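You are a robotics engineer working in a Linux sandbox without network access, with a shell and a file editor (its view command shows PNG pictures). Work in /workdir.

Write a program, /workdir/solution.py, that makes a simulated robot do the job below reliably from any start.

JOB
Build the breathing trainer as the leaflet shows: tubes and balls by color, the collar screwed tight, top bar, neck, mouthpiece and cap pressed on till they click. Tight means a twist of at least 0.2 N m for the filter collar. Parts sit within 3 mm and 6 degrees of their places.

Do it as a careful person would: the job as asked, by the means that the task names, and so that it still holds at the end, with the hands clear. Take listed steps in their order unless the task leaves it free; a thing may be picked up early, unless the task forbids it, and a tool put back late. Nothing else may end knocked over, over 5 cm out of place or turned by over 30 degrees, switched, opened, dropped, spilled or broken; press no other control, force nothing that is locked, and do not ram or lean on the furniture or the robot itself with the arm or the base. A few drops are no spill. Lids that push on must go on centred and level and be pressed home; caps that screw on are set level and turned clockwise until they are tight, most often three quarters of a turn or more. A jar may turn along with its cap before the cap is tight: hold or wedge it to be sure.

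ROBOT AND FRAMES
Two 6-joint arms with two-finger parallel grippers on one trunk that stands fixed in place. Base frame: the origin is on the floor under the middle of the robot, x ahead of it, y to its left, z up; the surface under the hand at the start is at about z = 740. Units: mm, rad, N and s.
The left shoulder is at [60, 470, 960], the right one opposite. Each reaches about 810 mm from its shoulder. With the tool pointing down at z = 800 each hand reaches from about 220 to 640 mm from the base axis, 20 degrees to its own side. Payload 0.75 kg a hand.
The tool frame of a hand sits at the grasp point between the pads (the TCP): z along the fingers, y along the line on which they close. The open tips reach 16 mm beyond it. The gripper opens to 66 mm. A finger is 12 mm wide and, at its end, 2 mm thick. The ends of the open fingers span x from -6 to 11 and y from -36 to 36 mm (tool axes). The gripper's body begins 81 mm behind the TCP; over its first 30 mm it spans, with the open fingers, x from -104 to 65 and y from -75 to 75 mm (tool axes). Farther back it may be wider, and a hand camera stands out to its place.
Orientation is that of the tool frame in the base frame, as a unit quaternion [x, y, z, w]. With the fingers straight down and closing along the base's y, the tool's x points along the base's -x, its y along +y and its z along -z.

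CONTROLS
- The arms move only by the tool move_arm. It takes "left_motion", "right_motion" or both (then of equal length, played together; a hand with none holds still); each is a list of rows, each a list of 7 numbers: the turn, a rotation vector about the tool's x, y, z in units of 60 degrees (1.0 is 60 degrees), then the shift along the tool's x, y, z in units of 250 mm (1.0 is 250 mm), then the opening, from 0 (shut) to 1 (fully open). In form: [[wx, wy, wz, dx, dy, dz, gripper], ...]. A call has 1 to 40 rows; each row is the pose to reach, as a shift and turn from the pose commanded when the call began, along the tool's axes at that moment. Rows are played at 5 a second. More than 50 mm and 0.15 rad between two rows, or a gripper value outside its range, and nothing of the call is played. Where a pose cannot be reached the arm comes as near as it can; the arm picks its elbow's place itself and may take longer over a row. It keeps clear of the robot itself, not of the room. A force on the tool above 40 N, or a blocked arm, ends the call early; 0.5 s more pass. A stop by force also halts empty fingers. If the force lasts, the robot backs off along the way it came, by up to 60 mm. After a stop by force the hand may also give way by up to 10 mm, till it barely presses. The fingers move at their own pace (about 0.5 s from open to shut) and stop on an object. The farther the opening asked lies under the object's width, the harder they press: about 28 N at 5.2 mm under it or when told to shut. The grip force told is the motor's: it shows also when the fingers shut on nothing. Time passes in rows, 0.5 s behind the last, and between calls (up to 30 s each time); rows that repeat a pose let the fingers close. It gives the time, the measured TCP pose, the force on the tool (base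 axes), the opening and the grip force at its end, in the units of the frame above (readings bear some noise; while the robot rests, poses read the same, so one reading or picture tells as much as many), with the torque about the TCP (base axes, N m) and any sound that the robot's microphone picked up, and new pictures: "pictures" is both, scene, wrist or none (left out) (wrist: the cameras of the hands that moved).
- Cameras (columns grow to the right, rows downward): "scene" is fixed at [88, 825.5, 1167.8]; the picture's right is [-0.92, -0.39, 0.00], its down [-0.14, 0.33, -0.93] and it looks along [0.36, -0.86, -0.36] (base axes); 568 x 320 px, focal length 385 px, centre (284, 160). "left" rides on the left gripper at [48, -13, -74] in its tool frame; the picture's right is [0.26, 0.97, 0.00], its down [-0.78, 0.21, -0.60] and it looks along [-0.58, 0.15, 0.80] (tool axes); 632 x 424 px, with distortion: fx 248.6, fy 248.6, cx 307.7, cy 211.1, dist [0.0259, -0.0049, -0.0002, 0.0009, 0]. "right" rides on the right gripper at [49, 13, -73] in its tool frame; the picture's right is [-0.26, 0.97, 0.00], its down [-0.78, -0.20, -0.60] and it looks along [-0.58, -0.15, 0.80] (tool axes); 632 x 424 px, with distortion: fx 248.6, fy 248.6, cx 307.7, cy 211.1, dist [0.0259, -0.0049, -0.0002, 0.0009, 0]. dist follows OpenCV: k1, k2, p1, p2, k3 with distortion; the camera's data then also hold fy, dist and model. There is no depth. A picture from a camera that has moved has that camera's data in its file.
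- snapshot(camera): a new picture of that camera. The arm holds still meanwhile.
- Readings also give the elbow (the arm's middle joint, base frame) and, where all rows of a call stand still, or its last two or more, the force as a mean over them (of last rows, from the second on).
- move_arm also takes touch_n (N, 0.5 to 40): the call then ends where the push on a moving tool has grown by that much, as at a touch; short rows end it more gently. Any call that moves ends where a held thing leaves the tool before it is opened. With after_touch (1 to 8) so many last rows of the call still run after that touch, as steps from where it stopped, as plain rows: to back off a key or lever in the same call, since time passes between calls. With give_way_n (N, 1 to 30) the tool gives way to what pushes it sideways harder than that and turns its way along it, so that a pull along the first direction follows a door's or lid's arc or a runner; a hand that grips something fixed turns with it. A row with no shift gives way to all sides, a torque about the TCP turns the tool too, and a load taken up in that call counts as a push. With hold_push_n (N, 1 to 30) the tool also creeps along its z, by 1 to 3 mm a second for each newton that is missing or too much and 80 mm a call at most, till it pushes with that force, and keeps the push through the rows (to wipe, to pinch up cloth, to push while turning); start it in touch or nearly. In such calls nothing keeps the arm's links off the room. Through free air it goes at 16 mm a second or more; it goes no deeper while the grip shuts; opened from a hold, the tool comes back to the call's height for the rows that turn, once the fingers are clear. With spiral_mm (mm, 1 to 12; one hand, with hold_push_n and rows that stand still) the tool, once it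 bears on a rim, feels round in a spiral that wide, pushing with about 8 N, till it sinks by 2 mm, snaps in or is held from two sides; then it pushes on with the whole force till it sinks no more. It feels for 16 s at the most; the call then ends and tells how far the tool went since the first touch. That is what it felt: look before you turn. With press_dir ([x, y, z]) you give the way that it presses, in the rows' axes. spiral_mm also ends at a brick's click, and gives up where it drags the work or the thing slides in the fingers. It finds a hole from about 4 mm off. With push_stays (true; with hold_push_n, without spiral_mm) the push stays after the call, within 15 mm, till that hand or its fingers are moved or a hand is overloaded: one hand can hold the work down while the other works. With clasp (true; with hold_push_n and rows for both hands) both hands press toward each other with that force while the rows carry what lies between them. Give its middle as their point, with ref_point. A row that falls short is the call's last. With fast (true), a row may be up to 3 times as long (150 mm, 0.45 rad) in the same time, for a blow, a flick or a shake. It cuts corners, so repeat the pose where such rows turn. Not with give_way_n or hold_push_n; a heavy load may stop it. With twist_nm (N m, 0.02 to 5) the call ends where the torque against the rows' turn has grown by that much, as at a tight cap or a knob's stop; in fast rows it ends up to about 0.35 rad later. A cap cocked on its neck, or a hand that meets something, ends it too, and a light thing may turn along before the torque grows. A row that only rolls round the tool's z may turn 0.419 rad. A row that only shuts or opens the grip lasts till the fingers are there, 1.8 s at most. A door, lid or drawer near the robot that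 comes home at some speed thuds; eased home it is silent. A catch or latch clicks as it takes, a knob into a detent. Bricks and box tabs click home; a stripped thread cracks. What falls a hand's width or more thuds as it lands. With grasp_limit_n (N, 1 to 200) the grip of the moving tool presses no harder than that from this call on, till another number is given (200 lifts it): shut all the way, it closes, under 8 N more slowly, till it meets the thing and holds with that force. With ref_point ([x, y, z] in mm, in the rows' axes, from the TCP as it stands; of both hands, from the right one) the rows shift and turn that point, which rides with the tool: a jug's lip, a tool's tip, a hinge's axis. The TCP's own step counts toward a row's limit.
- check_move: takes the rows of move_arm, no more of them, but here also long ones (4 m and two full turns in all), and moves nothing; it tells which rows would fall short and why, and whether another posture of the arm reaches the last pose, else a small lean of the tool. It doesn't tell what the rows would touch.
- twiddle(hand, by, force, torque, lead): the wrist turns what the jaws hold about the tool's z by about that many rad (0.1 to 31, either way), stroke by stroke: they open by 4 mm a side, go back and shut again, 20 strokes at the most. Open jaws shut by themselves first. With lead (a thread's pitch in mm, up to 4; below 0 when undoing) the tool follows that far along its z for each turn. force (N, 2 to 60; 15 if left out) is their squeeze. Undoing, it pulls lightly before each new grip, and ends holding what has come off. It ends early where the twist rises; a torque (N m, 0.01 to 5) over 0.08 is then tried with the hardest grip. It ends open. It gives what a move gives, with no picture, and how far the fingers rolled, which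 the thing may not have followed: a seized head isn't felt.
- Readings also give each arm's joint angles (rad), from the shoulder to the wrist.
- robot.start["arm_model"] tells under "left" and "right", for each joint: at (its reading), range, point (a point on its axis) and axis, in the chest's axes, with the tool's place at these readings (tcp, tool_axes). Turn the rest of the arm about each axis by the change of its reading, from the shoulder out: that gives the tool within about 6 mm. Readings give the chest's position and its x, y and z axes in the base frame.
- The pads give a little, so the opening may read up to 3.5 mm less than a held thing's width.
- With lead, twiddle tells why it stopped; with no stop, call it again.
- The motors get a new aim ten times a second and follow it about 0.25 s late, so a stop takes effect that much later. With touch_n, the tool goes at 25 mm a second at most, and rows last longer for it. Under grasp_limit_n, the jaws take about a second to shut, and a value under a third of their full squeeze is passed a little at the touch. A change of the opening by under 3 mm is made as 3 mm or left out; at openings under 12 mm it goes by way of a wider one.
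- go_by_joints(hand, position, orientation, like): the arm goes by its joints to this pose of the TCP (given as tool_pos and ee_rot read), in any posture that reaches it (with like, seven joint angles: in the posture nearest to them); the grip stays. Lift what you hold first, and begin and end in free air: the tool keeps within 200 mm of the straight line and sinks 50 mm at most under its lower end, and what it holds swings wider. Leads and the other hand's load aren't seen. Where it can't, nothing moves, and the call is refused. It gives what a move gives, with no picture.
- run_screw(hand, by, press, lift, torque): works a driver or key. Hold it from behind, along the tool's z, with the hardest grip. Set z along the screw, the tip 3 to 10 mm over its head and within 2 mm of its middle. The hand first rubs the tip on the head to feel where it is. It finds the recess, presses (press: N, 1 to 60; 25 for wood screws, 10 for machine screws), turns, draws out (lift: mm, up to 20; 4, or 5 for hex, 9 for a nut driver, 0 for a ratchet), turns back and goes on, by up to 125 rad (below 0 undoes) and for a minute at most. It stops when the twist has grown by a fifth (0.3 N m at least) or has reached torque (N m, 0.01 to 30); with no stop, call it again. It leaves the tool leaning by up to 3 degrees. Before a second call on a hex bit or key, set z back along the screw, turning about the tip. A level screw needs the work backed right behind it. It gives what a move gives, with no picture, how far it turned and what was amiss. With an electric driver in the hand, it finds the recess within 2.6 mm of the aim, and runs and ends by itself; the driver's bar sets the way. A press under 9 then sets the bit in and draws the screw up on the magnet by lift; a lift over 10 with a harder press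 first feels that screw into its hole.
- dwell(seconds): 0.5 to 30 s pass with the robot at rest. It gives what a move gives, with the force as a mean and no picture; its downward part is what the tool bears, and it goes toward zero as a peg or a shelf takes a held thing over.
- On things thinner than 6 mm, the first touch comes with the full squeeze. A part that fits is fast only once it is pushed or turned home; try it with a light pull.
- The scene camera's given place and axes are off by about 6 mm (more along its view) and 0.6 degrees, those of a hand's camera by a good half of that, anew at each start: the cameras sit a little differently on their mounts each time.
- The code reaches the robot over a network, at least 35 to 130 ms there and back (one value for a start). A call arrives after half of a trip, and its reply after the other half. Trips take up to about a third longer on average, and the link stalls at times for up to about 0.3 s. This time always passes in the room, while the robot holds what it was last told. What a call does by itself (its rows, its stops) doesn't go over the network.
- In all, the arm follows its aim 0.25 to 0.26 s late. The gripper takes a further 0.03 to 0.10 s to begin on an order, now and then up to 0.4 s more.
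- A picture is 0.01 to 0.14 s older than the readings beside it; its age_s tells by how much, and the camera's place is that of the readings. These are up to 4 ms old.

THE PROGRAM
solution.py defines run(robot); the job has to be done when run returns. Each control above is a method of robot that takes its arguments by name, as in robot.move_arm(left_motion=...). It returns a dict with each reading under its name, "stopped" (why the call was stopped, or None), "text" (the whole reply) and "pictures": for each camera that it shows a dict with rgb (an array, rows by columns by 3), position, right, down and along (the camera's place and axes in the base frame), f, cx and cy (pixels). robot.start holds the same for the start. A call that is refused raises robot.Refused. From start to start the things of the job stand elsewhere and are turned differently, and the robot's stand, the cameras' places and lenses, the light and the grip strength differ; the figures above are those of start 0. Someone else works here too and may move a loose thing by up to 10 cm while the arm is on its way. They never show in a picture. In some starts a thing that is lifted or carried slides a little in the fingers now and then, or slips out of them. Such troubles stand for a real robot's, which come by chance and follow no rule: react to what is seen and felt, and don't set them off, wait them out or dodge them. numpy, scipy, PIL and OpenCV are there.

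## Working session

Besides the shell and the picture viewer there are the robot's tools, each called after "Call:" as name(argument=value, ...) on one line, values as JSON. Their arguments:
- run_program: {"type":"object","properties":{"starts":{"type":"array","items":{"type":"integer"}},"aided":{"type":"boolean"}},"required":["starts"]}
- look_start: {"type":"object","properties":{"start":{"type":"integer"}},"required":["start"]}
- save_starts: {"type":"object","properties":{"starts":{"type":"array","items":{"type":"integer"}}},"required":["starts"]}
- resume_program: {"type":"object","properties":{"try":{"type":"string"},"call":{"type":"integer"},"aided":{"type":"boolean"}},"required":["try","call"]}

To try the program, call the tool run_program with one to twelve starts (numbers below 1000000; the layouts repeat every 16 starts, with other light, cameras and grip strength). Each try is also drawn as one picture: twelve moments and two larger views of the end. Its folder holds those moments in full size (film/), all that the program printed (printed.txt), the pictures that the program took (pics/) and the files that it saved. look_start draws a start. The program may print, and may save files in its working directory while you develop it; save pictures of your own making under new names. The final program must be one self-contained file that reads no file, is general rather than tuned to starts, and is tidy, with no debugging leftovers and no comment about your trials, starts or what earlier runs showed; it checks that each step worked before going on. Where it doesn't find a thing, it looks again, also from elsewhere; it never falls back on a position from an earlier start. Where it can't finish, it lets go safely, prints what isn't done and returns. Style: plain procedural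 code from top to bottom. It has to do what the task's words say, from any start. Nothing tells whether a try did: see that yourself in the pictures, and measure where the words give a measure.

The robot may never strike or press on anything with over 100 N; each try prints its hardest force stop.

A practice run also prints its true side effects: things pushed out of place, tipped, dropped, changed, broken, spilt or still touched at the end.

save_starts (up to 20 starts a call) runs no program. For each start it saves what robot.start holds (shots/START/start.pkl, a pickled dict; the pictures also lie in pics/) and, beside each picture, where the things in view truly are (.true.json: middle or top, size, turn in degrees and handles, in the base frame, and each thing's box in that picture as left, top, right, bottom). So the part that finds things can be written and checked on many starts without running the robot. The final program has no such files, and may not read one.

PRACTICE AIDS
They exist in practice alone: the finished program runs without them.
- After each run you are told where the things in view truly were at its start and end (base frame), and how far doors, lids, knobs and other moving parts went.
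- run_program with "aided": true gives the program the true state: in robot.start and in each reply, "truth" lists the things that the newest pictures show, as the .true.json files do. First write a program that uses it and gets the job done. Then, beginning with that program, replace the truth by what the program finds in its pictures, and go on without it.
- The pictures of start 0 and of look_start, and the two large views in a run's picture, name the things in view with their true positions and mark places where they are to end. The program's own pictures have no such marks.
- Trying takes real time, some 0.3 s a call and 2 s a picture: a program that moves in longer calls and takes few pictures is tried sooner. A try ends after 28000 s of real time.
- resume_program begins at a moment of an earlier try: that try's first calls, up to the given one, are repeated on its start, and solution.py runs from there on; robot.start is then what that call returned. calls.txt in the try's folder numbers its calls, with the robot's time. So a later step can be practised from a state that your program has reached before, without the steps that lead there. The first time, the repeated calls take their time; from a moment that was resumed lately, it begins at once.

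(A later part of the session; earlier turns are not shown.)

```bash
cd /workdir && cat src/g_plan.py src/i_main.py src/dev.py
```

```text
# ---------------------------------------------------------------- planning

STAND_OFF = 45.     # how far the hand waits from a grip, and backs away from it
EASY_COST, REGRIP_COST = 7., 2.
CRUISING_Z = MAT_Z + 122
WIDTHS = dict(tube=31., ball=24., bar=38., filter=23., collar=17.4, neck=24., mouthpiece=23.5, cap=23.5, base=18.2)
GRIP_HEIGHTS = dict(tube=(93, 80, 52, 25), filter=(19, 13), collar=(33,), neck=(51, 38), mouthpiece=(14,), cap=(12,))
ENTRIES = dict(tube=10., ball=8., bar=8., filter=10., collar=14., neck=15., mouthpiece=15., cap=15.)
DROPS = dict(ball=100., filter=5., collar=9.)   # these are let go above their seats, where the fingers do not fit


def hand_spheres(opening):
    finger = np.vstack([row((0, 1.5, 14.2), (-13, 17, -50), 1.5, 11), row((7, 1.5, 14.2), (11, 17, -50), 1.5, 11),
                        row((-10, 17, -64), (-8, 17, -78), 11), row((16, 17, -62), (16, 17, -76), 11)])
    fingers = [(finger + [0, opening / 2, 0, 0]) * [1, side, 1, 1] for side in (1, -1)]
    rail = [row((x, -62, z), (x, 62, z), 14) for x, z in ((0, -87), (-7, -97), (7, -97))]
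    cameras = [(54, -14, -81, 13), (54, 14, -81, 13), (40, 0, -105, 18), (-82, 0, -120, 29), (-45, 0, -135, 25)]
    return np.vstack(fingers + rail + [cameras, row((0, 0, -130), (0, 0, -200), 35)])


def arm_spheres(hand, q, opening, laden=False):
    """Spheres that fill the hand and forearm, and what the hand holds, for one or many sets of joint angles."""
    T, points, _ = chain(hand, q)
    spheres = hand_spheres(opening)
    if laden and arms[hand]['held']:
        spheres = np.vstack([spheres, spheres_of(arms[hand]['held'], arms[hand]['in_hand'])])
    forearm = np.moveaxis(np.linspace(points[..., 3, :], points[..., 2, :], 6)[1:], 0, -2)
    return np.concatenate([carried(T, spheres), np.concatenate([forearm, 0 * forearm[..., :1] + 38], -1)], -2)


def over_floor(spheres):
    """How far each set of spheres keeps above the mat, the table and what stands beside the table."""
    inside = inside_mat(spheres[..., :3]) + spheres[..., 3]
    aside = np.abs(spheres[..., 1] - poses['mat'][1, 3]) + spheres[..., 3] > 495 if 'mat' in poses else False
    floor = np.where(aside, TABLE_Z + 60, np.where(inside > -6, MAT_Z, TABLE_Z))
    return (spheres[..., 2] - spheres[..., 3] - floor).min(-1)


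def from_other_arm(hand, spheres, q=None):
    other = other_hand(hand)
    theirs = arm_spheres(other, true_joints(other) if q is None else q, arms[other]['opening'])
    mine, theirs = (a[..., a.reshape(-1, *a.shape[-2:])[0, :, 3] > 9, :] for a in (spheres, theirs))
    squares = (mine[..., :3] ** 2).sum(-1)[..., None] + (theirs[:, :3] ** 2).sum(1) - 2 * mine[..., :3] @ theirs[:, :3].T
    return (np.sqrt(np.maximum(squares, 0)) - mine[..., 3:] - theirs[:, 3]).min((-1, -2))


def other_hand(hand):
    return 'right' if hand == 'left' else 'left'


def raised(hand, q, shift):
    """The posture with the tool shifted, and the wrist drawn in where it has to be."""
    T = shifted(forward(hand, q), shift)
    wrist = T[:3, 3] - TOOL_LENGTH * T[:3, 2] - shoulder(hand)
    excess = 1 - np.sqrt(max(586 ** 2 - wrist[2] ** 2, 1e4)) / np.hypot(*wrist[:2])
    return np.clip(inverse(hand, shifted(T, -max(excess, 0) * wrist * [1, 1, 0]))[0], JOINT_LOW, JOINT_HIGH) if shift.any() else q


def lack_of_room(hand, postures, opening):
    """How much room a path lacks: at its ends it needs what there is, and the farther from them the more."""
    fine = np.vstack([np.linspace(a, b, 3)[:2] for a, b in zip(postures, postures[1:])] + postures[-1:])
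    spheres = arm_spheres(hand, fine, opening, True)
    room = np.min([clearance(spheres, list(poses)), over_floor(spheres), from_other_arm(hand, spheres) - 10], 0)
    run = np.r_[0, np.cumsum(np.linalg.norm(np.diff(spheres[..., :3], axis=0), axis=-1).max(1))]
    need = np.minimum(20, np.minimum(room[0] + .12 * run, room[-1] + .12 * (run[-1] - run)) - 2)
    DEV['room'] = (room.min(), room[0], room[-1])  # DEV
    return np.maximum(need - room, 0)


def route(hand, start, goal):
    """A path between two postures, above the tallest loose thing if it can be, and how much room it lacks."""
    opening = max(arms[hand]['opening'], arms[hand]['grip'])
    ends = arm_spheres(hand, np.array([start, goal]), opening, True)
    lifts = np.clip(CRUISING_Z - (ends[..., 2] - ends[..., 3]).min(1), 0, min(np.linalg.norm(ends[0] - ends[1], axis=1).max(), 130))
    detours = [(0, 0, z) for z in (0, 35, 80, -60)]
    detours += [R @ (far, 0, z) for z, far in ((0, 60), (-50, 70), (-90, 100)) for R in about(2, np.arange(0, 360, 45) * DEG)]
    best, chosen = (np.inf,), np.zeros((2, 3))
    for end, detour in [(end, detour) for end in (1, 0, 1) for detour in detours]:
        trial = np.where(np.arange(2)[:, None] == end, detour, chosen)
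        shifts = np.c_[trial[:, :2], np.maximum(trial[:, 2] + lifts, 0)]
        path = joint_path(hand, [start, raised(hand, start, shifts[0]), raised(hand, goal, shifts[1]), goal])
        lack = lack_of_room(hand, [start] + path, opening)
        if lack.max() + lack.mean() < best[0] - .3:
            best, chosen = (lack.max() + lack.mean(), lack.max(), path), trial
            DEV['route'] = (chosen.ravel(), DEV['room'])  # DEV
        if best[0] < .5:
            break
    return best[1:]


def viewpoints(hand, point, count):
    """Free tool poses, as unlike as may be, from which the hand's camera sees a point well."""
    yaws, pitches, distances, sights = np.meshgrid(np.arange(-120, 121, 15), np.arange(-24, 25, 8), (250, 300), (-.27, -.5))
    R, sights = downward(yaws.ravel(), pitches.ravel()), unit(np.outer(sights, (1, 0, 0)) + UP) * distances.reshape(-1, 1)
    T = frame(point - (R @ (sights + arms[hand]['mount'][:3, 3])[..., None])[..., 0], R)
    q, margin = inverse(hand, T)
    spheres = arm_spheres(hand, q, FULL_OPENING)
    able = np.flatnonzero((margin > .1) & (np.abs(q[:, 3]) < .8) & (np.abs(q[:, 5]) < 2) & (clearance(spheres, list(poses)) > 30)
                          & ((spheres[..., 2] - spheres[..., 3]).min(1) > CRUISING_Z) & (from_other_arm(hand, spheres) > 40)
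                          & (T[:, 0, 3] - TOOL_LENGTH * T[:, 0, 2] > 200))
    costs = np.linalg.norm(sights, axis=1) / 300 - 1.5 * unit(sights)[:, 0]
    chosen = sorted(able, key=lambda i: costs[i] + abs(q[i, 3]) + abs(q[i, 5]) / 3 - R[i, 2, 2] ** 2)[:1]
    while 0 < len(chosen) < min(count, len(able)):
        chosen.append(max(able, key=lambda i: np.linalg.norm((q[chosen] - q[i]) * (1, 2, 2, 1, 2, .7), axis=1).min() - costs[i]))
    return list(T[chosen])


def symmetries(name):
    """The moves, in its own axes, that leave the thing as it is."""
    spins = about(2, np.arange(0, 360, 15 if is_round(name) else 180 if name == 'top bar' else 360) * DEG)
    if kind(name) == 'ball':
        return frame((0, 0, 12)) @ frame(R=np.vstack([spins @ about(1, a * DEG) for a in (0, 15, -15, 30, -30, 42)])) @ frame((0, 0, -12))
    return frame(R=spins)


def holds(name):
    """The ways to hold the thing: poses of the tool in its axes, and their costs."""
    if name == 'base':
        ways = [((x, 0, 110), spin, lean, 0) for x in (-83.4, 83.4) for spin in (90, 270) for lean in range(-45, 46, 15)]
    elif name == 'top bar':
        ways = [((0, 0, 15), 0, lean, 0) for lean in range(-30, 31, 15)]
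    elif kind(name) == 'ball':
        ways = [((0, 0, 9), 0, 0, 0)]
    else:
        ways = [((0, 0, height), 0, lean, .3 * k) for k, height in enumerate(GRIP_HEIGHTS[kind(name)])
                for lean in (0, 10, -10, 20, -20, 32, -32, 45, -45, 60, -60, 75, -75, 90, -90, 105, -105, 120, -120, 135, -135)]
    pad = frame((0 if name == 'collar' else -3.5, 0, -12.5 if kind(name) == 'ball' else -8.5))
    return np.array([frame(point, downward(spin, lean)) @ pad for point, spin, lean, _ in ways]), np.array([w[3] for w in ways])


def grip_costs(hand, name, T, grips, rise=25, slack=14, spare=0):
    """For tool poses at which the thing at T is taken or left: how awkward each is; infinite where too little is to spare."""
    flat = grips.reshape(-1, 4, 4)
    stations = np.stack([flat, flat @ frame((0, 0, -STAND_OFF / 2)), flat @ frame((0, 0, -STAND_OFF)), shifted(flat, rise * UP)], 1)
    q, margin = inverse(hand, stations)
    upright = -flat[:, 2, 2]
    able = np.flatnonzero((margin.min(1) > .02 + .02 * spare) & (upright > .55 + .01 * spare) & (np.abs(q[:, 0, 3]) < 1.7 - .03 * spare)
                          & (stations[:, 2, 0, 3] - TOOL_LENGTH * flat[:, 0, 2] > 190 + 3 * spare))
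    costs = np.full(len(flat), np.inf)
    if len(able):
        q, spheres = q[able], arm_spheres(hand, q[able], min(WIDTHS[kind(name)] + slack, FULL_OPENING))
        room = clearance(spheres, [other for other in poses if other not in (name, 'mat')]).min(1)
        low = over_floor(spheres[:, 0][:, spheres[0, 0, :, 3] > 6]) - 4
        tips = over_floor(spheres[:, 0])
        own = (distance(MODELS[name], place(inv(T), spheres[:, 0, :, :3])) - spheres[:, 0, :, 3]).min(1)
        costs[able] = np.where((np.minimum(room, low) > spare) & (tips > 1.5) & (own > 0),
                               4 * (1 - upright[able]) + 2 * ramp(-margin[able].min(1), -.3, 0) + .15 * q[:, 0, 3] ** 2
                               + .04 * q[:, 0, 5] ** 2 + 3 * ramp(-room, -14, 0) ** 2 + 2 * ramp(-low, -10, 0), np.inf)
    return costs.reshape(grips.shape[:-2])


def release_pose(name):
    return poses['base'] @ frame(np.add(SEATS[name], DROPS.get(kind(name), 0) * UP))


def options(hand, name, T, seating=False, spare=0):
    """For each way to hold the thing at T, the least cost and the tool pose that has it."""
    ways, extra = holds(name)
    grips = T @ symmetries(name) @ ways[:, None]
    if seating:
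        costs = grip_costs(hand, name, T, grips, ENTRIES[kind(name)] + 14, 8)
        lean = np.arccos(np.clip(-grips[..., 2, 2], -1, 1))
        costs = np.where(lean < (5 if name == 'collar' else 24) * DEG, costs + 2 * lean + 6 * extra[:, None], np.inf)
    else:
        costs = grip_costs(hand, name, T, grips, spare=spare) + extra[:, None]
    return costs.min(1), grips[np.arange(len(ways)), costs.argmin(1)]


def ways_at(name, T, seating=False, spare=0):
    """The options of both hands: costs and tool poses, by hand and way to hold."""
    return [np.array(both) for both in zip(*(options(hand, name, T, seating, spare) for hand in SIDE))]


def stop_at(name, T, cost=0, seating=False, spare=0):
    """A place to leave the thing, what it costs to use it, and the ways to hold the thing there."""
    costs, grips = ways_at(name, T, seating, spare)
    return dict(goal=T, cost=cost, costs=costs, grips=grips, seating=seating)


def best_move(name, stops, remaining):
    """The cheapest move of the thing to one of these stops, given the cost that remains from each; or None.

    A part that does not rest level is set down before it is seated."""
    costs, grips = ways_at(name, poses[name])
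    totals = np.array([costs + stop['costs'] + stop['cost'] + rest for stop, rest in zip(stops, remaining)])
    if not on_level(name, poses[name], 1):
        totals[[stop['seating'] for stop in stops]] = np.inf
    if np.isfinite(totals).any():
        i, h, k = np.unravel_index(totals.argmin(), totals.shape)
        return dict(stops[i], cost=totals.min(), hand=list(SIDE)[h], pick=grips[h, k], leave=stops[i]['grips'][h, k])


def first_move(name, ends, stops):
    """The first move on the cheapest way to one of the ends, by way of any of the stops; or None."""
    stops = ends + [stop for stop in stops if np.isfinite(stop['costs']).any()]
    remaining = np.where(np.arange(len(stops)) < len(ends), 0, np.inf)
    for _ in range(3):
        onward = np.min([stop['costs'] + stop['cost'] + rest for stop, rest in zip(stops, remaining)], 0)
        remaining[len(ends):] = [(stop['costs'] + onward).min() + REGRIP_COST for stop in stops[len(ends):]]
    return best_move(name, stops, remaining)


def free_spots(hands, name, count):
    """Flat, free places in easy reach of these hands, well apart, with their costs."""
    size = bounds(MODELS[name])[1].max() / 2 + 8
    points = place(poses['mat'], [(x, y, 0) for x in range(-150, 151, 15) for y in range(-430, 431, 15)])
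    room = np.min([clearance(np.c_[points[:, :2], 0 * points[:, :2] + (height, 0)][:, None], [n for n in poses if n != name])
                   for height in (MAT_Z, MAT_Z + 25)], 0)
    reach = np.max([np.linalg.norm((points - shoulder(hand))[:, :2], axis=1) for hand in hands], 0)
    costs = np.where((np.abs(inside_mat(points)) > min(size, 20)) & (room > min(size + 4, 45)) & (points[:, 0] > 270) & (reach < 620),
                     ((reach - 400) / 110) ** 2 + (60 - room) / 15 + .5 * (inside_mat(points) < 0), np.inf)
    chosen = []
    for i in np.argsort(costs)[:np.isfinite(costs).sum()]:
        if len(chosen) < count and all(np.linalg.norm(points[i] - p) > 55 for _, p in chosen):
            chosen.append((costs[i], points[i]))
    return chosen


def set_down(name, point, R):
    return resting(name, frame(point - R @ np.mean(bounds(MODELS[name]), 0), R))[0]


def rests(name, hands, turns, count):
    """Stops where these hands may leave the thing for a while."""
    goals = [(cost, set_down(name, point, R)) for cost, point in free_spots(hands, name, count) for R in turns]
    others = [other for other in poses if other != name]
    return [stop_at(name, T, cost, spare=3) for cost, T in goals
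            if on_level(name, T, 5) and clearance(spheres_of(name, T), others) > 12]


def can_take(name):
    return np.isfinite(ways_at(name, poses[name])[0]).any()


def plan_part(name):
    """The next move of a part: to its seat if one hold allows it, else to stand or to lie where it is taken better."""
    if not can_take(name):
        return None
    ends, stops = [stop_at(name, release_pose(name), seating=True)], []
    move = best_move(name, ends, [0])
    upright = attitudes(name)[:1 if is_round(name) else 18:3]
    lying = about(2, np.arange(0, 360, 30) * DEG) @ about(1, np.pi / 2) if is_round(name) and kind(name) != 'ball' else []
    for turns, count, enough in ((upright, 6, EASY_COST), (lying, 3, EASY_COST + REGRIP_COST)):
        if not move or move['cost'] > enough:
            stops += [stop for hands in (['left'], ['right'], SIDE) for stop in rests(name, hands, turns, count)]
            move = first_move(name, ends, stops)
    return move


def plan_aside(name, point):
    """A move that takes a part well away from a point."""
    turns = about(2, np.arange(0, 360, 60) * DEG) @ resting(name, poses[name])[0][:3, :3]
    turns = turns[:1] if is_round(name) and standing(poses[name]) else turns
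    stops = [stop for hand in SIDE for stop in rests(name, [hand], turns, 6) if np.linalg.norm(centre(name, stop['goal']) - point) > 200]
    return best_move(name, stops, np.zeros(len(stops)))


def base_cost(T):
    """How ill the base stands for the work: the left hand fills its rings, the right hand builds on its socket."""
    rings = np.linalg.norm((place(T, [(-44, 0, 0), (44, 0, 0)]) - shoulder('left'))[:, :2], axis=1).max()
    socket = np.linalg.norm((place(T, SOCKET + (0,)) - shoulder('right'))[:2])
    room = clearance(spheres_of('base', T), [name for name in poses if name != 'base' and name not in seated])
    if inside_mat(footprint('base', T)).min() < 3 or room < 8:
        return np.inf
    return (max(rings - 520, 0) / 35) ** 2 + (max(socket - 520, 0) / 25) ** 2 + 6 * ramp(-room, -35, 0) ** 2 \
        + (angle_between(T[:3, 0], (np.cos(-55 * DEG), np.sin(-55 * DEG), 0)) / (40 * DEG)) ** 2


def plan_base():
    """The next move of the base towards the best place for it."""
    def at(x, y, yaw):
        return poses['mat'] @ frame((x, y, MAT_Z - TABLE_Z), about(2, yaw * DEG))

    goals = [at(x, y, yaw) for x in range(-70, 21, 10) for y in range(-60, 101, 12) for yaw in range(-90, -9, 10)]
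    goals = sorted(((2 * base_cost(T), T) for T in goals), key=lambda goal: goal[0])[:12]
    ends = [stop_at('base', T, cost) for cost, T in goals]
    move = best_move('base', ends, np.zeros(len(ends)))
    if not move:
        goals = [at(x, y, yaw) for x in (-30, 0, 25) for y in (-30, 0, 30) for yaw in range(0, 360, 30)]
        move = first_move('base', ends, [stop_at('base', T, spare=3) for T in goals if np.isfinite(base_cost(T))])
    return move and dict(move, last=any(move['goal'] is end['goal'] for end in ends))
# ---------------------------------------------------------------- the job

def free_hands():
    """Puts back what a hand still carries, and lets go of what it only holds on to."""
    for hand, arm in arms.items():
        follow(hand, [true_joints(hand)])
        if holding(hand):
            slide(hand, shifted(tool(hand), 25 * UP))
        if holding(hand):
            put_down(hand, arm['origin'])
        elif arm['grip'] == 0:
            if arm['held'] == 'base':
                poses['base'] = resting('base', tool(hand) @ arm['in_hand'])[0]
            elif arm['held']:
                astray[arm['held']] = place(tool(hand), PAD)
            arm['held'] = None
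            release(hand)


def recover():
    """After a step that did not work: frees the hands and looks how things stand."""
    free_hands()
    views = review()
    for name in next_parts():
        if name not in CLICKING and (name not in poses or on_seat(name)) and shown_on_seat(views, name) > SURE_SCORE:
            poses[name] = shifted(seat_of(name), 5 * UP * (name == 'collar'))
            seated.extend([name] * (name != 'collar'))


def place_base():
    """Moves the base towards its place for the work; tells whether it is there."""
    move = pick('base', plan_base)
    put_down(move['hand'], move['goal'])
    if move['last'] or not inspect(move['hand'], 'base'):
        study_base(True)
    return move['last'] and np.linalg.norm(gap(poses['base'], move['goal']) * (1, 1, 1, 100, 100, 100)) < 30


def next_parts():
    """The parts that are left of the leaflet's next step."""
    left = [name for name in PARTS if name not in seated]
    left = [name for name in left if name in PARTS[:STOP]]  # DEV
    return [name for name in left if kind(name) == kind(left[0])]


def make_room(name, plan):
    """Moves away a loose part that stands in the way of the plan for this thing."""
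    point, hidden, helps = centre(name, poses[name]), {}, False
    near = {other: np.linalg.norm(centre(other, T) - point) for other, T in poses.items() if other in PARTS}
    for other in sorted(near, key=near.get):
        if not helps and other != name and other not in seated and near[other] < 200:
            hidden[other] = poses.pop(other)
            helps = plan()
    poses.update(hidden)
    for other in reversed(hidden) if helps else []:
        if plan_aside(other, point):
            move = pick(other, lambda: plan_aside(other, point))
            return put_down(move['hand'], move['goal'])
    raise Trouble('no hand can take the %s' % name)


def move_part(names):
    """Moves the first of these parts that is easy to take: to its seat, or to a better place for that."""
    costs = {}
    for name in names:
        if name not in poses and not look_for(name):
            raise Trouble('the %s is not in sight' % name)
        if name == 'collar' and on_seat(name):
            return screw_collar()
        if min(costs.values(), default=np.inf) > EASY_COST:
            costs[name] = (plan_part(name) or dict(cost=np.inf))['cost']
    name = min(costs, key=costs.get)
    if np.isinf(costs[name]):
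        return make_room(name, lambda: plan_part(name))
    move = pick(name, lambda: plan_part(name))
    (seat if move['seating'] else put_down)(move['hand'], move['goal'])
    if name in seated and next_parts() in (['top bar'], []):
        review()


def build():
    """Does one step after the other; after one that did not work, it looks anew and goes on from what it sees."""
    surveyed, placed, troubled, failures = False, False, False, 0
    surveyed, placed = 'base' in poses, bool(seated)  # DEV
    for _ in range(60):
        if not (next_parts() or troubled) or failures > 5:
            return
        try:
            count = len(seated)
            if not surveyed:
                survey()
                surveyed = True
            elif troubled:
                recover()
            elif placed:
                move_part(next_parts())
            elif plan_base():
                placed = place_base()
            else:
                make_room('base', plan_base)
            troubled, failures = False, failures * (len(seated) <= count)
            dev_check(str(next_parts()) + ' %d' % len(seated))  # DEV
        except Trouble as trouble:
            say('TROUBLE', trouble)  # DEV
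            print('Trying again, since', trouble)
            troubled, failures = True, failures + 1


def run(robot):
    start_arms(robot)
    dev_resume()  # DEV
    build()
    try:
        free_hands()
        for hand in SIDE:
            park(hand)
    except Trouble as trouble:
        print('The hands are not parked, since', trouble)
    left = [name for name in PARTS if name not in seated]
    print('Not in place: ' + ', '.join(left) if left else 'The trainer is built.')


import resource, pickle, time, copy, os, base64, zlib
np.set_printoptions(precision=1, suppress=True, linewidth=170)
DEV = dict(calls=[], truth={}, t0=time.time(), settle=[], checks={}, fits=[], first=0, log=[])
def say(*a):
    s = '[%d] ' % (DEV['first'] + len(DEV['calls']) - 1) + ' '.join(str(np.round(x, 2)) if isinstance(x, float) else str(x) for x in a)
    with open('log.txt', 'a') as f: f.write(s + '\n')
class Tap:
    def __init__(s, robot):
        s.r = robot; s.start = robot.start; s.Refused = robot.Refused; s.keep('start', {}, robot.start)
        if 'RESUME' in globals(): s.start = dict(robot.start, pictures={h: dict(right=(1, 0, 0), down=(0, 1, 0), along=(0, 0, 1), position=(0, 0, 0)) for h in SIDE})
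    def keep(s, name, a, r):
        for o in r.get('truth') or []: DEV['truth'][o['name']] = o
        e = {k: v for k, v in r.items() if k != 'pictures'}
        e['pictures'] = {c: {k: (cv2.imencode('.png', v)[1] if k == 'rgb' else v) for k, v in p.items()} for c, p in (r.get('pictures') or {}).items()}
        e['commands'] = {h: a_.get('command') for h, a_ in arms.items()}
        DEV['calls'].append(0); dev_put('call', e)
    def __getattr__(s, name):
        def f(**a):
            r = getattr(s.r, name)(**a); s.keep(name, a, r)
            t = [l for l in r.get('text', '').split('\n') if not l.startswith(('stops so far', 'time_s', 'left', 'right', 'chest', 'truth', 'picture')) and l.strip()]
            if r.get('stopped') or t: say('   !', r.get('stopped'), str(t)[:300])
            return r
        return f
def dev_state():
    return copy.deepcopy(dict(arms=arms, poses=poses, astray=astray, seated=seated, sightings=sightings))
def dev_check(label):
    dev_put('check', (DEV['first'] + len(DEV['calls']) - 1, (label, dev_state()))); say('CHECK', label, 'real', int(time.time() - DEV['t0']), 'cpu', int(time.process_time()), 'MB', resource.getrusage(0).ru_maxrss // 1000, 'sim', link['reply']['time_s'])
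def dev_resume():
    if 'RESUME' not in globals(): return False
    DEV['first'], st = pickle.loads(zlib.decompress(base64.b64decode(RESUME)))
    dev_put('end', dict(first=DEV['first'])); [arms[h].update(a) for h, a in st['arms'].items()]; poses.update(st['poses']); seated.extend(st['seated']); astray.update(st.get('astray', {})); sightings.extend(st['sightings'])
    return True
def dev_fit(label, view, name, model, found):
    dev_put('fit', dict(label=label, call=len(DEV['calls']) - 1, hand=view['hand'], camera=view['T'], mount=mount(view['hand']), name=name, model=model, T=found['T'], score=found['score'], count=found['count']))
    o = DEV['truth'].get(TN.get(name)); err = ''
    if o: err = (place(found['T'], (0, -34, 62.5)) if name == 'base' else centre(name, found['T'])) - o['centre']
    say('  fit', label, name, 'score', float(found['score']), found['count'], 'err', err, 'tilt', int(angle_between(found['T'][:3, 2], UP) / DEG), o and o['tilt'])
TN = {'base': 'trainer base', 'top bar': 'top bar', 'filter': 'pleated filter', 'collar': 'filter collar', 'neck': 'ribbed neck', 'mouthpiece': 'mouthpiece', 'cap': 'dust cap', 'leaflet': 'trainer leaflet'}
for c in COLOURS: TN[c + ' tube'] = c + ' banded tube'; TN[c + ' ball'] = c + ' float ball'
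def dev_put(what, record):
    with open('dev.stream', 'ab') as f: pickle.dump((what, record), f)
def dev_probe():
    if not PROBE: return
    hand = 'right'; g = tool(hand); c = poses['collar'][:3, 3]; out = []
    for k in range(1, 16):
        play(hand, [command_for(hand, joints_for(hand, frame(c, about(2, 1.5 * k * DEG)) @ frame(-c) @ g))]); out.append((round(float(twist(hand)), 2), link['reply']['right_ft_torque'][2]))
    say('  PROBE undo', out)
    for k in range(3):
        swing_over_collar(hand, BODY_WIDTH, collar_grip(BODY_HEIGHT + 16, NARROW_TURN, BODY_LEAN))
        if turn_collar(hand, collar_grip(BODY_HEIGHT, NARROW_TURN, BODY_LEAN), BODY_WIDTH, 2 * NARROW_TURN, 5 * DEG, lambda t: t[-1] > PROBE or min(t[-7:]) > .75 * PROBE): break
_run = run
def run(robot):
    try: _run(Tap(robot))
    except Exception:
        import traceback; say(traceback.format_exc()); print(traceback.format_exc()[-600:])
    dev_put('end', {k: v for k, v in DEV.items() if k not in ('calls', 'fits', 'checks')})
```

```bash
cd /workdir && sed -n 1,300p src/h_work.py
```

```text
# ---------------------------------------------------------------- moving and looking

SURVEY = [(280, 200, 1000, -75, -8), (370, 120, 1000, -15, -16), (400, 280, 960, -10, 0), (520, 240, 1000, -105, -8),
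          (500, 400, 950, -90, 0), (370, 360, 950, -105, -16), (280, 400, 950, -75, 0)]   # x, y, z, yaw, pitch (left hand)
SURVEY_CHANGES = [(0, 0, 0, 0, 0), (20, 30, -25, 20, 0), (-10, 10, -15, -20, 4)]
GOOD_SCORE, SURE_SCORE = .4, .5


def travel(hand, goal):
    """Takes the tool to a pose along a path that keeps clear of everything."""
    q = joints_for(hand, goal)
    lack, path = route(hand, true_joints(hand), q)
    if lack > .5: say('  route lack', lack, DEV['route'][0], np.array(DEV['route'][1]))  # DEV
    if lack > 10:
        raise Trouble('the %s arm has no free way' % hand)
    follow(hand, path)
    learn_lag(hand, q)


def park(hand):
    goal = frame((270, 420 * SIDE[hand], 1000), downward(0))
    if np.linalg.norm(gap(goal, tool(hand))[:3]) > 30:
        travel(hand, goal)


def stand_off(grip):
    return grip @ frame((0, 0, -STAND_OFF))


def views_from(hand, stations):
    views = []
    arms[hand]['grip'] = FULL_OPENING
    park(other_hand(hand))
    for station in stations:
        travel(hand, station)
        views.append(look(hand))
    return views


def views_around(hand, point):
    park(other_hand(hand))
    return views_from(hand, viewpoints(hand, point, 3))


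def survey_views(hand):
    """Views of the hand's half of the table, each time from somewhat different places."""
    s, change = SIDE[hand], SURVEY_CHANGES[arms[hand]['surveys'] % len(SURVEY_CHANGES)]
    arms[hand]['surveys'] += 1
    return views_from(hand, [frame((x, s * y, z), downward(s * yaw, pitch)) for x, y, z, yaw, pitch in np.add(SURVEY, change)])


def assembly():
    """The model of the base with the parts that are on it."""
    return MODELS['base'] + [dict(solid, low=solid['low'] + SEATS[name], high=solid['high'] + SEATS[name])
                             for name in seated for solid in MODELS[name]]


def set_base(T):
    poses['base'] = T
    poses.update({name: seat_of(name) for name in seated})


def seat_of(name):
    return poses['base'] @ frame(SEATS[name])


def on_seat(name):
    offset = poses[name][:3, 3] - seat_of(name)[:3, 3]
    return np.hypot(*offset[:2]) < 8 and offset[2] > -8


def sight_base(views, moved):
    """Finds the base in these views and calibrates the arms by it; tells whether any of them shows it."""
    count = len(sightings)
    for view in views:
        found = refind_base(locate_camera(view), assembly(), poses['base'], 50)
        if found['score'] > .5 and found['count'] > 120:
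            note_base(view, found, moved and len(sightings) == count)
            set_base(sightings[-1]['stay']['T'])
        dev_fit('sight', view, 'base', assembly(), found)  # DEV
    for view in views:
        locate_camera(view)
    return len(sightings) > count


def spot_base(views):
    """Looks for the base all over these views; tells whether it is there."""
    fits = [(found, view) for view in views for found in find_base(view, assembly()) if found['score'] > .5 and found['count'] > 120]
    if not fits:
        return False
    found, best = max(fits, key=lambda f: base_merit(f[0]))
    set_base(found['T'])
    return sight_base(sorted(views, key=lambda view: (view['hand'] != best['hand'], np.abs(view['reading'] - best['reading']).sum())), True)


def study_base(moved):
    """Takes close views of the base with both hands, and gives them."""
    views = []
    for hand in sorted(SIDE, key=lambda hand: abs(tool(hand)[1, 3])):
        close = views_around(hand, place(poses['base'], (10, -20, 30)))
        if not (sight_base(close, moved) or spot_base(close) or spot_base(survey_views(hand))) and views and moved:
            raise Trouble('the base is not in sight')
        moved = moved and not any(s['reading'] is view['reading'] for s in sightings for view in close)
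        views += close
    return [locate_camera(view) for view in views]


def survey():
    """Looks the table over and finds the mat, the leaflet, the base and the parts."""
    views = []
    poses.clear()
    for hand in SIDE:
        own = survey_views(hand)
        if not sightings:
            fit_mount(hand, own)
        balance_colours(hand, own)
        views += [develop(view) for view in own]
    if not spot_base(views):
        raise Trouble('the base is not in sight')
    find_mat(views)
    views += study_base(False)
    find_mat([locate_camera(view) for view in views])
    search(PARTS, views)
    for name in PARTS:
        if name not in poses:
            look_for(name)
    for name in PARTS: say('found', name, DEV['score'].get(name), *([centre(name, poses[name]) - DEV['truth'][TN[name]]['centre'], standing(poses[name]), DEV['truth'][TN[name]]['tilt']] if name in poses and TN[name] in DEV['truth'] else []))  # DEV


def shown(view, name, T, others):
    """How well a view shows the thing at T among others: by its borders, and a ball, which has few, by its colour."""
    if kind(name) == 'ball':
        disc = np.c_[np.indices((9, 9)).reshape(2, -1).T * 2 - 8, np.zeros(81)] @ view['T'][:3, :3].T
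        pixels = pixels_of(view, centre(name, T) + disc)[None]
        hues = [cast_scene(view, scene, pixels)[1] for scene in (others, others + [(MODELS[name], T)])]
        telling = (hues[0] != hues[1]) * sample(view['free'], pixels)
        return .7 * (hue_at(view, MODELS[name][0]['hue'], pixels) * telling).sum() / max(telling.sum(), 25)
    found = fit([view], MODELS[name], T, T, spread(1, 3 if name == 'collar' else 1.5, .5, .5), others, (4, 2.5))
    return found['score'] * min(found['count'] / 12, 1) * (np.linalg.norm(gap(found['T'], T)[:2]) < 4)


def shown_on_seat(views, name):
    """How well the two best of these views show the part in its place on the base."""
    T = shifted(seat_of(name), 5 * UP * (name == 'collar' and name not in seated))
    others = [([solid for solid in model if solid['hue'] != 'clear'], pose) for model, pose in scene_without(name)]
    scores = [shown(view, name, T, others) for view in views]
    say('  on seat', name, np.round(np.array(scores) * 100))  # DEV
    return np.mean(sorted(scores)[-2:])


def look_for(name):
    """Looks for a loose part, first round the place where it was, then all over the table; gives how well it was seen."""
    last, views = astray.get(name), []
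    hands = sorted(SIDE, key=lambda hand: 0 if last is None else np.linalg.norm(shoulder(hand) - last))
    for hand, close in [(hands[0], True)] * (last is not None) + [(hand, False) for hand in hands]:
        views += views_around(hand, np.r_[last[:2], MAT_Z]) if close else survey_views(hand)
        score = search([name], views)
        say('  look for', name, hand, close, float(score), name in poses and centre(name, poses[name]), DEV['truth'].get(TN[name], {}).get('centre'))  # DEV
        if score > SURE_SCORE:
            break
    return score


def like(name, T, reference):
    """The pose that looks the same as T and is turned the least from the reference."""
    if kind(name) == 'ball':
        return shifted(reference, centre(name, T) - centre(name, reference))
    if not is_round(name):
        return min(T @ symmetries(name), key=lambda option: np.linalg.norm(gap(option, reference)[3:]))
    axis = T[:3, 2] * (-1 if name == 'filter' and T[:3, 2] @ reference[:3, 2] < 0 else 1)
    turned = frame(R=swing(reference[:3, 2], axis) @ reference[:3, :3])
    return shifted(turned, centre(name, T) - centre(name, turned))


def refind(view, name, anyhow=False):
    """Fits a loose thing near the place where it was; with anyhow, also resting in any other way."""
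    model, T = MODELS[name], poses[name]
    if name == 'base':
        return refind_base(view, model, T, 40)
    span = 18 * view['f'] / np.linalg.norm(centre(name, T) - view['T'][:3, 3])
    T = best_shift(view, model, T, span)[1]
    starts = [T, poses[name]] + [f['T'] for f in (match_spot(view, name, pixels_of(view, place(T, anchor_of(name)))) if anyhow else [])]
    fits = [fit([view], model, start, *resting(name, start), scene_without(name)) for start in starts]
    found = max(fits, key=lambda f: merit(f) + .04 * (f['T'][:3, 2] @ T[:3, 2] > .9))
    return dict(found, T=like(name, found['T'], T))


def inspect(hand, name):
    """Looks at a loose thing from close by, and at what lies round it; tells whether it is there."""
    view, last = look(hand), centre(name, poses[name])
    found = refind(view, name, True)
    dev_fit('inspect', view, name, MODELS[name], found)  # DEV
    stayed = np.linalg.norm(centre(name, found['T']) - last) < 8 and found['T'][:3, 2] @ poses[name][:3, 2] > .95
    if merit(found) < GOOD_SCORE + .05 - .15 * stayed:
        return False
    poses[name] = unsunk(name, found['T'])
    for other in [n for n in PARTS if n in poses and n != name and n not in seated]:
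        if np.linalg.norm(centre(other, poses[other]) - last) < 140:
            found = refind(view, other)
            if merit(found) > SURE_SCORE:
                poses[other] = unsunk(other, found['T'])
    return True


# ---------------------------------------------------------------- picking and placing

PAD = np.array([3.5, 0, 8.5])


def grip_weight(hand, name, T, shift, tilt):
    """The weight of the expected pose of a held thing, which can slide and pivot only between the pads."""
    grip = tool(hand)
    lever = np.eye(6)
    lever[:3, 3:] = np.cross(np.eye(3), place(grip, PAD) - T[:3, 3]).T
    axes = both_axes(grip[:3, :3]).T @ lever
    return axes.T @ np.diag(1 / np.square([shift, .25, shift, .4 * DEG, (.01 if kind(name) == 'ball' else tilt) * DEG, .4 * DEG])) @ axes


def centred(name, in_hand):
    """The pose that a thing takes in the hand when the fingers close on it."""
    if kind(name) == 'ball':
        return shifted(in_hand, centre(name, in_hand) * (0, -1, 0))
    across = in_hand[:3, 0 if name == 'base' else 1]
    R = swing(in_hand[:3, 2], in_hand[:3, 2] * (1, 0, 1)) if is_round(name) else swing(across, across * (0, 1, 0))
    local = place(inv(in_hand), PAD)
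    pivot = (np.sign(local[0]) * 83.4, 0, local[2]) if name == 'base' else local * ((0, 0, 1) if is_round(name) else (1, 0, 1))
    R = R @ in_hand[:3, :3]
    return frame(place(in_hand, pivot) * (1, 0, 1) - R @ pivot, R)


def holding(hand):
    name = arms[hand]['held']
    return name is not None and -5 < arms[hand]['opening'] - WIDTHS[kind(name)] < 3


def check_hold(hand):
    if not holding(hand):
        raise Trouble('the %s is not in the fingers' % arms[hand]['held'])


def see_held(view):
    """Finds how the held thing sits in the fingers."""
    hand = view['hand']
    check_hold(hand)
    name, in_hand, fits = arms[hand]['held'], arms[hand]['in_hand'], []
    for x, z, pivot in [(0, 0, 0), (-4, 0, 0), (4, 0, 0), (0, -5, 0), (0, 5, 0), (0, 10, 0), (0, 0, -7), (0, 0, 7)]:
        T = tool(hand) @ frame(PAD + (x, 0, z), about(1, pivot * DEG * (kind(name) != 'ball'))) @ frame(-PAD) @ in_hand
        found = fit([view], MODELS[name], T, T, grip_weight(hand, name, T, 1.5, 2), scene_without(name), (7, 4, 2.5, 2.5))
        fits.append(dict(found, score=found['score'] - .05 * any((x, z, pivot))))
    found = max(fits, key=merit)
    if merit(found) > PLAIN_SCORE + .1:
        arms[hand]['in_hand'] = inv(tool(hand)) @ found['T']
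    dev_fit('held', view, name, MODELS[name], found); say('     slid', gap(arms[hand]['in_hand'], in_hand) * [1, 1, 1, 57, 57, 57], arms[hand]['opening'])  # DEV


def reach_for(name, plan):
    """Brings a hand before a loose thing, wherever that lies by now; gives the planned move and the hold."""
    searched = False
    for _ in range(5):
        move = plan()
        if move is None:
            raise Trouble('no hand can take the %s' % name)
        say('MOVE', name, move['hand'], float(move['cost']), move['seating'], move['goal'][:3, 3])  # DEV
        hand, hold = move['hand'], inv(poses[name]) @ move['pick']
        before = grip_costs(hand, name, poses[name], move['pick'])
        park(other_hand(hand))
        arms[hand]['grip'] = min(WIDTHS[kind(name)] + 14, FULL_OPENING)
        travel(hand, stand_off(move['pick']))
        if not inspect(hand, name) and not searched:
            searched, astray[name] = True, centre(name, poses[name])
            if name == 'base':
                study_base(True)
            elif not look_for(name):
                raise Trouble('the %s is not in sight' % name)
            continue
        step, after = gap(poses[name] @ hold, move['pick']), grip_costs(hand, name, poses[name], poses[name] @ hold)
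        if np.linalg.norm(step[:3]) < 12 and np.linalg.norm(step[3:]) < .25 and after < before + 1.2:
            return move, hold
    raise Trouble('the %s keeps changing its place' % name)


def pick(name, plan):
    """Takes up a loose thing for the move that the plan gives; gives that move."""
    move, hold = reach_for(name, plan)
    hand = move['hand']
    slide(hand, stand_off(poses[name] @ hold))
    settle(hand, stand_off(poses[name] @ hold), 2, PAD)
    slide(hand, poses[name] @ hold)
    view = look(hand)
    found = fit([view], MODELS[name], poses[name], poses[name], spread(1.5, 1, 1, 2), scene_without(name))
    dev_fit('at grip', view, name, MODELS[name], found); say('     moved', gap(found['T'], poses[name]) * [1, 1, 1, 57, 57, 57])  # DEV
    if merit(found) > GOOD_SCORE:
        poses[name] = unsunk(name, found['T'])
    settle(hand, poses[name] @ hold, 1.2, PAD)
    arms[hand].update(held=name, origin=poses[name], in_hand=centred(name, inv(tool(hand)) @ poses.pop(name)))
    set_grip(hand, 0)
    say('  grip', arms[hand]['opening'], link['reply'][hand + '_finger_force'])  # DEV
    check_hold(hand)
    slide(hand, shifted(tool(hand), 25 * UP))
    check_hold(hand)
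```

```bash
cd /workdir && sed -n 300,570p src/h_work.py
```

```text
    check_hold(hand)
    return dict(move, goal=move['leave'] @ inv(hold))


def release(hand):
    """Takes the load off the hand, opens the fingers a little and backs away from what they held."""
    follow(hand, [true_joints(hand)])
    set_grip(hand, arms[hand]['opening'] + 9)
    slide(hand, stand_off(tool(hand)))


def let_go(hand):
    """Opens the fingers a little and backs away from what they held."""
    arm = arms[hand]
    name, arm['held'] = arm['held'], None
    poses[name] = tool(hand) @ arm['in_hand']
    set_grip(hand, WIDTHS[kind(name)] + 8)
    slide(hand, stand_off(tool(hand)))


def put_down(hand, goal):
    """Sets the held thing down on the mat or the table."""
    name = arms[hand]['held']
    travel(hand, shifted(goal, 25 * UP) @ inv(arms[hand]['in_hand']))
    see_held(look(hand))
    grip = goal @ inv(arms[hand]['in_hand'])
    slide(hand, shifted(grip, 7 * UP))
    settle(hand, shifted(grip, 7 * UP), 1.5, PAD)
    slide(hand, shifted(grip, -2.5 * UP), 3)
    check_hold(hand)
    let_go(hand)
    poses[name] = resting(name, poses[name])[0]


# ---------------------------------------------------------------- assembling

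CLICKING = ['top bar', 'neck', 'mouthpiece', 'cap']
OFFSETS = [(0, 0), (0, 0), (1.5, 0), (-.8, 1.3), (-.8, -1.3)]       # from the aim, try after try, in the base's axes
BAR_OFFSETS = [(0, 0), (-3, 0), (3, 0), (-6, 0), (6, 0), (0, 2), (0, -2)]


def see_assembly(view):
    """Finds the base, with what is on it, in a close view."""
    hand, model, T = view['hand'], assembly(), poses['base']
    held = [(MODELS[arms[hand]['held']], tool(hand) @ arms[hand]['in_hand'])] if arms[hand]['held'] else []
    weight = spread(2, 1.5, .4, .7)
    found = fit([view], model, T, T, weight, held)
    if found['score'] < .55:
        steps = np.vstack([np.eye(6)[[0, 1, 5]] * sign for sign in (1, -1)]) * (4, 4, 0, 0, 0, .05)
        starts = [best_shift(view, model, T, 40)[1]] + [nudged(T, step) for step in steps]
        fits = [fit([view], model, start, start, weight / 4, held) for start in starts]
        found = max([found] + fits, key=lambda f: merit(f) + .05 * (f is found))
    dev_fit('assembly', view, 'base', model, found)  # DEV
    if merit(found) < GOOD_SCORE - .1:
        raise Trouble('the base is not in its place')
    set_base(found['T'])


def aim(hand):
    """Looks, and gives the tool pose that has the held part where it is let go."""
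    name, view = arms[hand]['held'], look(hand)
    see_held(view)
    see_assembly(view)
    T = tool(hand) @ arms[hand]['in_hand']
    goal = release_pose(name)
    return like(name, goal, T) @ inv(arms[hand]['in_hand'])


def press_home(hand, grip, point):
    """Presses the held part harder and harder till it clicks."""
    clicks = link['clicks']
    for force in range(10, 36, 5):
        press(hand, grip, point, [force - 3, force - 1, force, force])
        say('  press', force, gap(tool(hand), grip) * [1, 1, 1, 57, 57, 57], link['reply'][hand + '_force'], arms[hand]['opening'])  # DEV
        if link['clicks'] > clicks:
            break
    press(hand, grip, point, np.linspace(force, 0, 6))
    say('  unloaded', gap(tool(hand), grip) * [1, 1, 1, 57, 57, 57], link['reply'][hand + '_force'])  # DEV


def insert(hand, goal):
    """Lowers the held part into its seat and, if it is one that clicks, presses it till it does."""
    name, clicks = arms[hand]['held'], link['clicks']
    entry = ENTRIES[kind(name)]
    if name == 'top bar':
        travel(hand, shifted(goal, 35 * UP + 55 * poses['base'][:3, 1]) @ inv(arms[hand]['in_hand']))
        see_assembly(look(hand))
    travel(hand, shifted(goal, (entry + 14) * UP) @ inv(arms[hand]['in_hand']))
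    for offset in BAR_OFFSETS if name == 'top bar' else OFFSETS:
        slide(hand, shifted(aim(hand), (entry + 4) * UP))
        grip = shifted(aim(hand), poses['base'][:3, :2] @ offset)
        tip = centre(name, arms[hand]['in_hand']) if kind(name) == 'ball' else arms[hand]['in_hand'][:3, 3]
        point = place(grip, tip)
        settle(hand, shifted(grip, (entry + 3) * UP), .6, tip)
        slide(hand, grip, 3)
        say('  lowered', place(tool(hand), tip) - point, link['reply'][hand + '_force'])  # DEV
        if kind(name) not in DROPS or place(tool(hand), tip)[2] > point[2] + 2:
            press(hand, grip, point, [2, 4, 4, 4, 0])
            say('  tried', place(tool(hand), tip) - point, link['reply'][hand + '_force'])  # DEV
        check_hold(hand)
        entered = place(tool(hand), tip)[2] < point[2] + entry - 4
        if entered and name in CLICKING and link['clicks'] == clicks:
            press_home(hand, grip, point)
        if link['clicks'] > clicks if name in CLICKING else entered:
            return
        slide(hand, shifted(grip, (entry + 10) * UP))
    raise Trouble('the %s does not go home' % name)


def seat(hand, goal):
    """Puts the held part in its place, lets go of it and checks that it has stayed there."""
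    name = arms[hand]['held']
    insert(hand, goal)
    let_go(hand)
    if name == 'collar':
        return
    seated.append(name)
    view = look(hand)
    see_assembly(view)
    T = seat_of(name); found = fit([view], MODELS[name], T, T, spread(3, 4, 3, .5), scene_without(name))  # DEV
    dev_fit('seated', view, name, MODELS[name], found); say('     off seat', gap(inv(poses['base']) @ found['T'], frame(SEATS[name])) * [1, 1, 1, 57, 57, 57], [DEV['truth'].get(TN[name], {}).get(k) for k in ('centre', 'foot_top_z', 'tilt')])  # DEV
    if kind(name) in ('tube', 'filter') and shown_on_seat([view], name) < PLAIN_SCORE + .1:
        review()


def review():
    """Looks the assembly over from all sides. A part that is seen not in its place but elsewhere counts as loose again."""
    views = study_base(True)
    for name in seated[::-1]:
        covered = name == 'filter' and 'collar' in poses and on_seat('collar')
        if not covered and shown_on_seat(views, name) < PLAIN_SCORE + .05:
            astray[name] = seat_of(name)[:3, 3]
            if look_for(name) > GOOD_SCORE:
                seated.remove(name)
            else:
                poses[name] = seat_of(name)
                print('The %s is seen neither in its place nor elsewhere' % name)
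    return views


# ---------------------------------------------------------------- the collar

THREAD_PITCH = 3.3
SNUG_TWIST, TIGHT_TWIST = .22, .5   # N m on the wrist, its friction included
WIDE_TURN = 104 * DEG               # to either side, with the spigot in the fingers and the hand passing over the top bar
NARROW_TURN = 30 * DEG              # to either side, with the body in the fingers and the hand leaning away from the top bar
PASSING_HEIGHT = 74.                # of the tool above the base's foot
SPIGOT_HEIGHTS = (33.5, 38.)        # lowest and highest place of the pads on the collar
BODY_HEIGHT, BODY_WIDTH, BODY_LEAN = 19., 42.8, 20 * DEG


def steady_base(hand, busy):
    """Grips the top bar, well clear of the other hand's postures, and bears down on it."""
    ways = [frame((x, 0, 15), downward(spin, lean)) @ frame(-PAD) for x in (-76, -60) for spin in (0, 180)
            for lean in (-35, -20, 0, 20, 35)]
    grips = poses['top bar'] @ np.array(ways)
    costs = grip_costs(hand, 'top bar', poses['top bar'], grips)
    spheres = arm_spheres(hand, inverse(hand, grips)[0], FULL_OPENING)
    apart = np.min([from_other_arm(hand, spheres, q) for q in busy], 0)
    costs = np.where(apart > 5, costs + np.maximum(60 - apart, 0) / 8, np.inf)
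    say('  steady', costs, apart)  # DEV
    if np.isinf(costs).all():
        raise Trouble('the %s hand cannot hold the base' % hand)
    grip = grips[costs.argmin()]
    arms[hand]['grip'] = WIDTHS['bar'] + 14
    travel(hand, stand_off(grip))
    settle(hand, stand_off(grip), 2, PAD)
    slide(hand, grip)
    settle(hand, grip, 1.5, PAD)
    set_grip(hand, 0)
    if abs(arms[hand]['opening'] - WIDTHS['bar']) > 4:
        raise Trouble('the top bar is not in the fingers')
    press(hand, tool(hand), place(tool(hand), PAD), [3, 6, 8, 8])


def collar_grip(height, spin, lean):
    """The tool pose with the pads at a height on the collar, turned by spin from facing the top bar."""
    heading = np.arctan2(poses['base'][1, 0], poses['base'][0, 0])
    return frame(poses['collar'][:3, 3] + height * UP, about(2, heading + spin) @ downward(90, lean / DEG)) @ frame(-PAD)


def find_collar(hand):
    view = look(hand)
    starts = [shifted(poses['collar'], rise * UP) for rise in (0, 4, -4)]
    found = max((fit([view], MODELS['collar'], T, T, spread(2, 2, .5, .5), scene_without('collar')) for T in starts), key=merit)
    dev_fit('collar', view, 'collar', MODELS['collar'], found); say('  truth', [DEV['truth'].get(TN['collar'], {}).get(k) for k in ('centre', 'yaw', 'foot_top_z')], DEV['truth'].get(TN['base'], {}).get('yaw'))  # DEV
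    if merit(found) < GOOD_SCORE:
        raise Trouble('the collar is not on the socket')
    poses['collar'] = frame(found['T'][:3, 3])


def swing_over_collar(hand, width, goal):
    """Opens the fingers for a width, lifts them off the collar, takes them round to a pose over it and looks at it."""
    set_grip(hand, width + 9)
    lifted = shifted(tool(hand), max(goal[2, 3] - tool(hand)[2, 3], 0) * UP)
    follow(hand, joint_path(hand, [true_joints(hand), joints_for(hand, lifted), joints_for(hand, goal)]))
    find_collar(hand)


def twist(hand):
    """The wrist's clockwise torque, from how far it lags behind its command."""
    return -SIDE[hand] * (arms[hand]['command'] - arms[hand]['reading'])[5] * STIFFNESS[5]


def turn_collar(hand, grip, width, sweep, step, enough):
    """Grips the collar and turns it clockwise, following the thread down; tells whether it met enough twist."""
    slide(hand, grip)
    settle(hand, grip, .8, PAD)
    set_grip(hand, 0)
    in_hand, angle, twists = centred('collar', inv(tool(hand)) @ poses['collar']), 0, [0]
    start = tool(hand) @ in_hand
    while angle < sweep and not enough(twists):
        angle = min(angle + (step if twists[-1] < SNUG_TWIST else 3 * DEG), sweep)
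        goal = frame(start[:3, 3] - angle / (2 * np.pi) * THREAD_PITCH * UP, about(2, -angle) @ start[:3, :3])
        press(hand, goal @ inv(in_hand), start[:3, 3], [3])
        twists.append(twist(hand))
        say('   turn', int(angle / DEG), gap(tool(hand), goal @ inv(in_hand)) * [1, 1, 1, 57, 57, 57], link['reply'][hand + '_ft_torque'], link['reply']['left_ft_torque'][2], arms[hand]['opening'], 'twist', float(twists[-1]), 'z', float(tool(hand)[2, 3] - poses['base'][2, 3]))  # DEV
        if abs(arms[hand]['opening'] - width) > 4:
            raise Trouble('the collar is not in the fingers')
    poses['collar'] = frame(place(tool(hand), in_hand[:3, 3]))
    follow(hand, [true_joints(hand)])
    return enough(twists)


def run_collar_down(hand):
    """Wide strokes by the spigot, till the collar is snug or lies too low for them."""
    for _ in range(10):
        swing_over_collar(hand, WIDTHS['collar'], collar_grip(SPIGOT_HEIGHTS[1] + 6, WIDE_TURN, 0))
        height = max(poses['base'][2, 3] + PASSING_HEIGHT - PAD[2] - poses['collar'][2, 3], SPIGOT_HEIGHTS[0])
        if height > SPIGOT_HEIGHTS[1] or turn_collar(hand, collar_grip(height, WIDE_TURN, 0), WIDTHS['collar'], 2 * WIDE_TURN,
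                                                     20 * DEG, lambda twists: min(twists[-4:]) > SNUG_TWIST):
            break
    swing_over_collar(hand, BODY_WIDTH, collar_grip(SPIGOT_HEIGHTS[1] + 8, 0, 0))


def tighten_collar(hand):
    """Narrow strokes by the body, which takes more twist than the spigot, till the collar is tight."""
    for _ in range(24):
        swing_over_collar(hand, BODY_WIDTH, collar_grip(BODY_HEIGHT + 16, NARROW_TURN, BODY_LEAN))
        if turn_collar(hand, collar_grip(BODY_HEIGHT, NARROW_TURN, BODY_LEAN), BODY_WIDTH, 2 * NARROW_TURN, 10 * DEG,
                       lambda twists: twists[-1] > TIGHT_TWIST or min(twists[-7:]) > .75 * TIGHT_TWIST):
            return
    raise Trouble('the collar does not get tight')


def screw_collar():
    """The left hand holds the base while the right hand screws the collar tight."""
    park('left')
    arms['right']['grip'] = WIDTHS['collar'] + 9
    travel('right', collar_grip(60, 0, 0))
    see_assembly(look('right'))
    poses['collar'] = frame(np.r_[seat_of('collar')[:2, 3], poses['collar'][2, 3]])
    grips = [collar_grip(SPIGOT_HEIGHTS[0], spin, 0) for spin in np.linspace(-WIDE_TURN, WIDE_TURN, 9)]
    steady_base('left', inverse('right', np.array(grips))[0])
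    run_collar_down('right')
    tighten_collar('right')
    dev_probe()  # DEV
    say('  collar ends', poses['collar'][:3, 3] - seat_of('collar')[:3, 3])  # DEV
    if poses['collar'][2, 3] > seat_of('collar')[2, 3] + 7:
        raise Trouble('the collar is stuck')
    seated.append('collar')
    release('left')
    park('left')
    release('right')
    see_assembly(look('right'))
    say('  truth', [DEV['truth'].get(TN['collar'], {}).get(k) for k in ('centre', 'yaw', 'foot_top_z')], DEV['truth'].get(TN['base'], {}).get('yaw'))  # DEV
```

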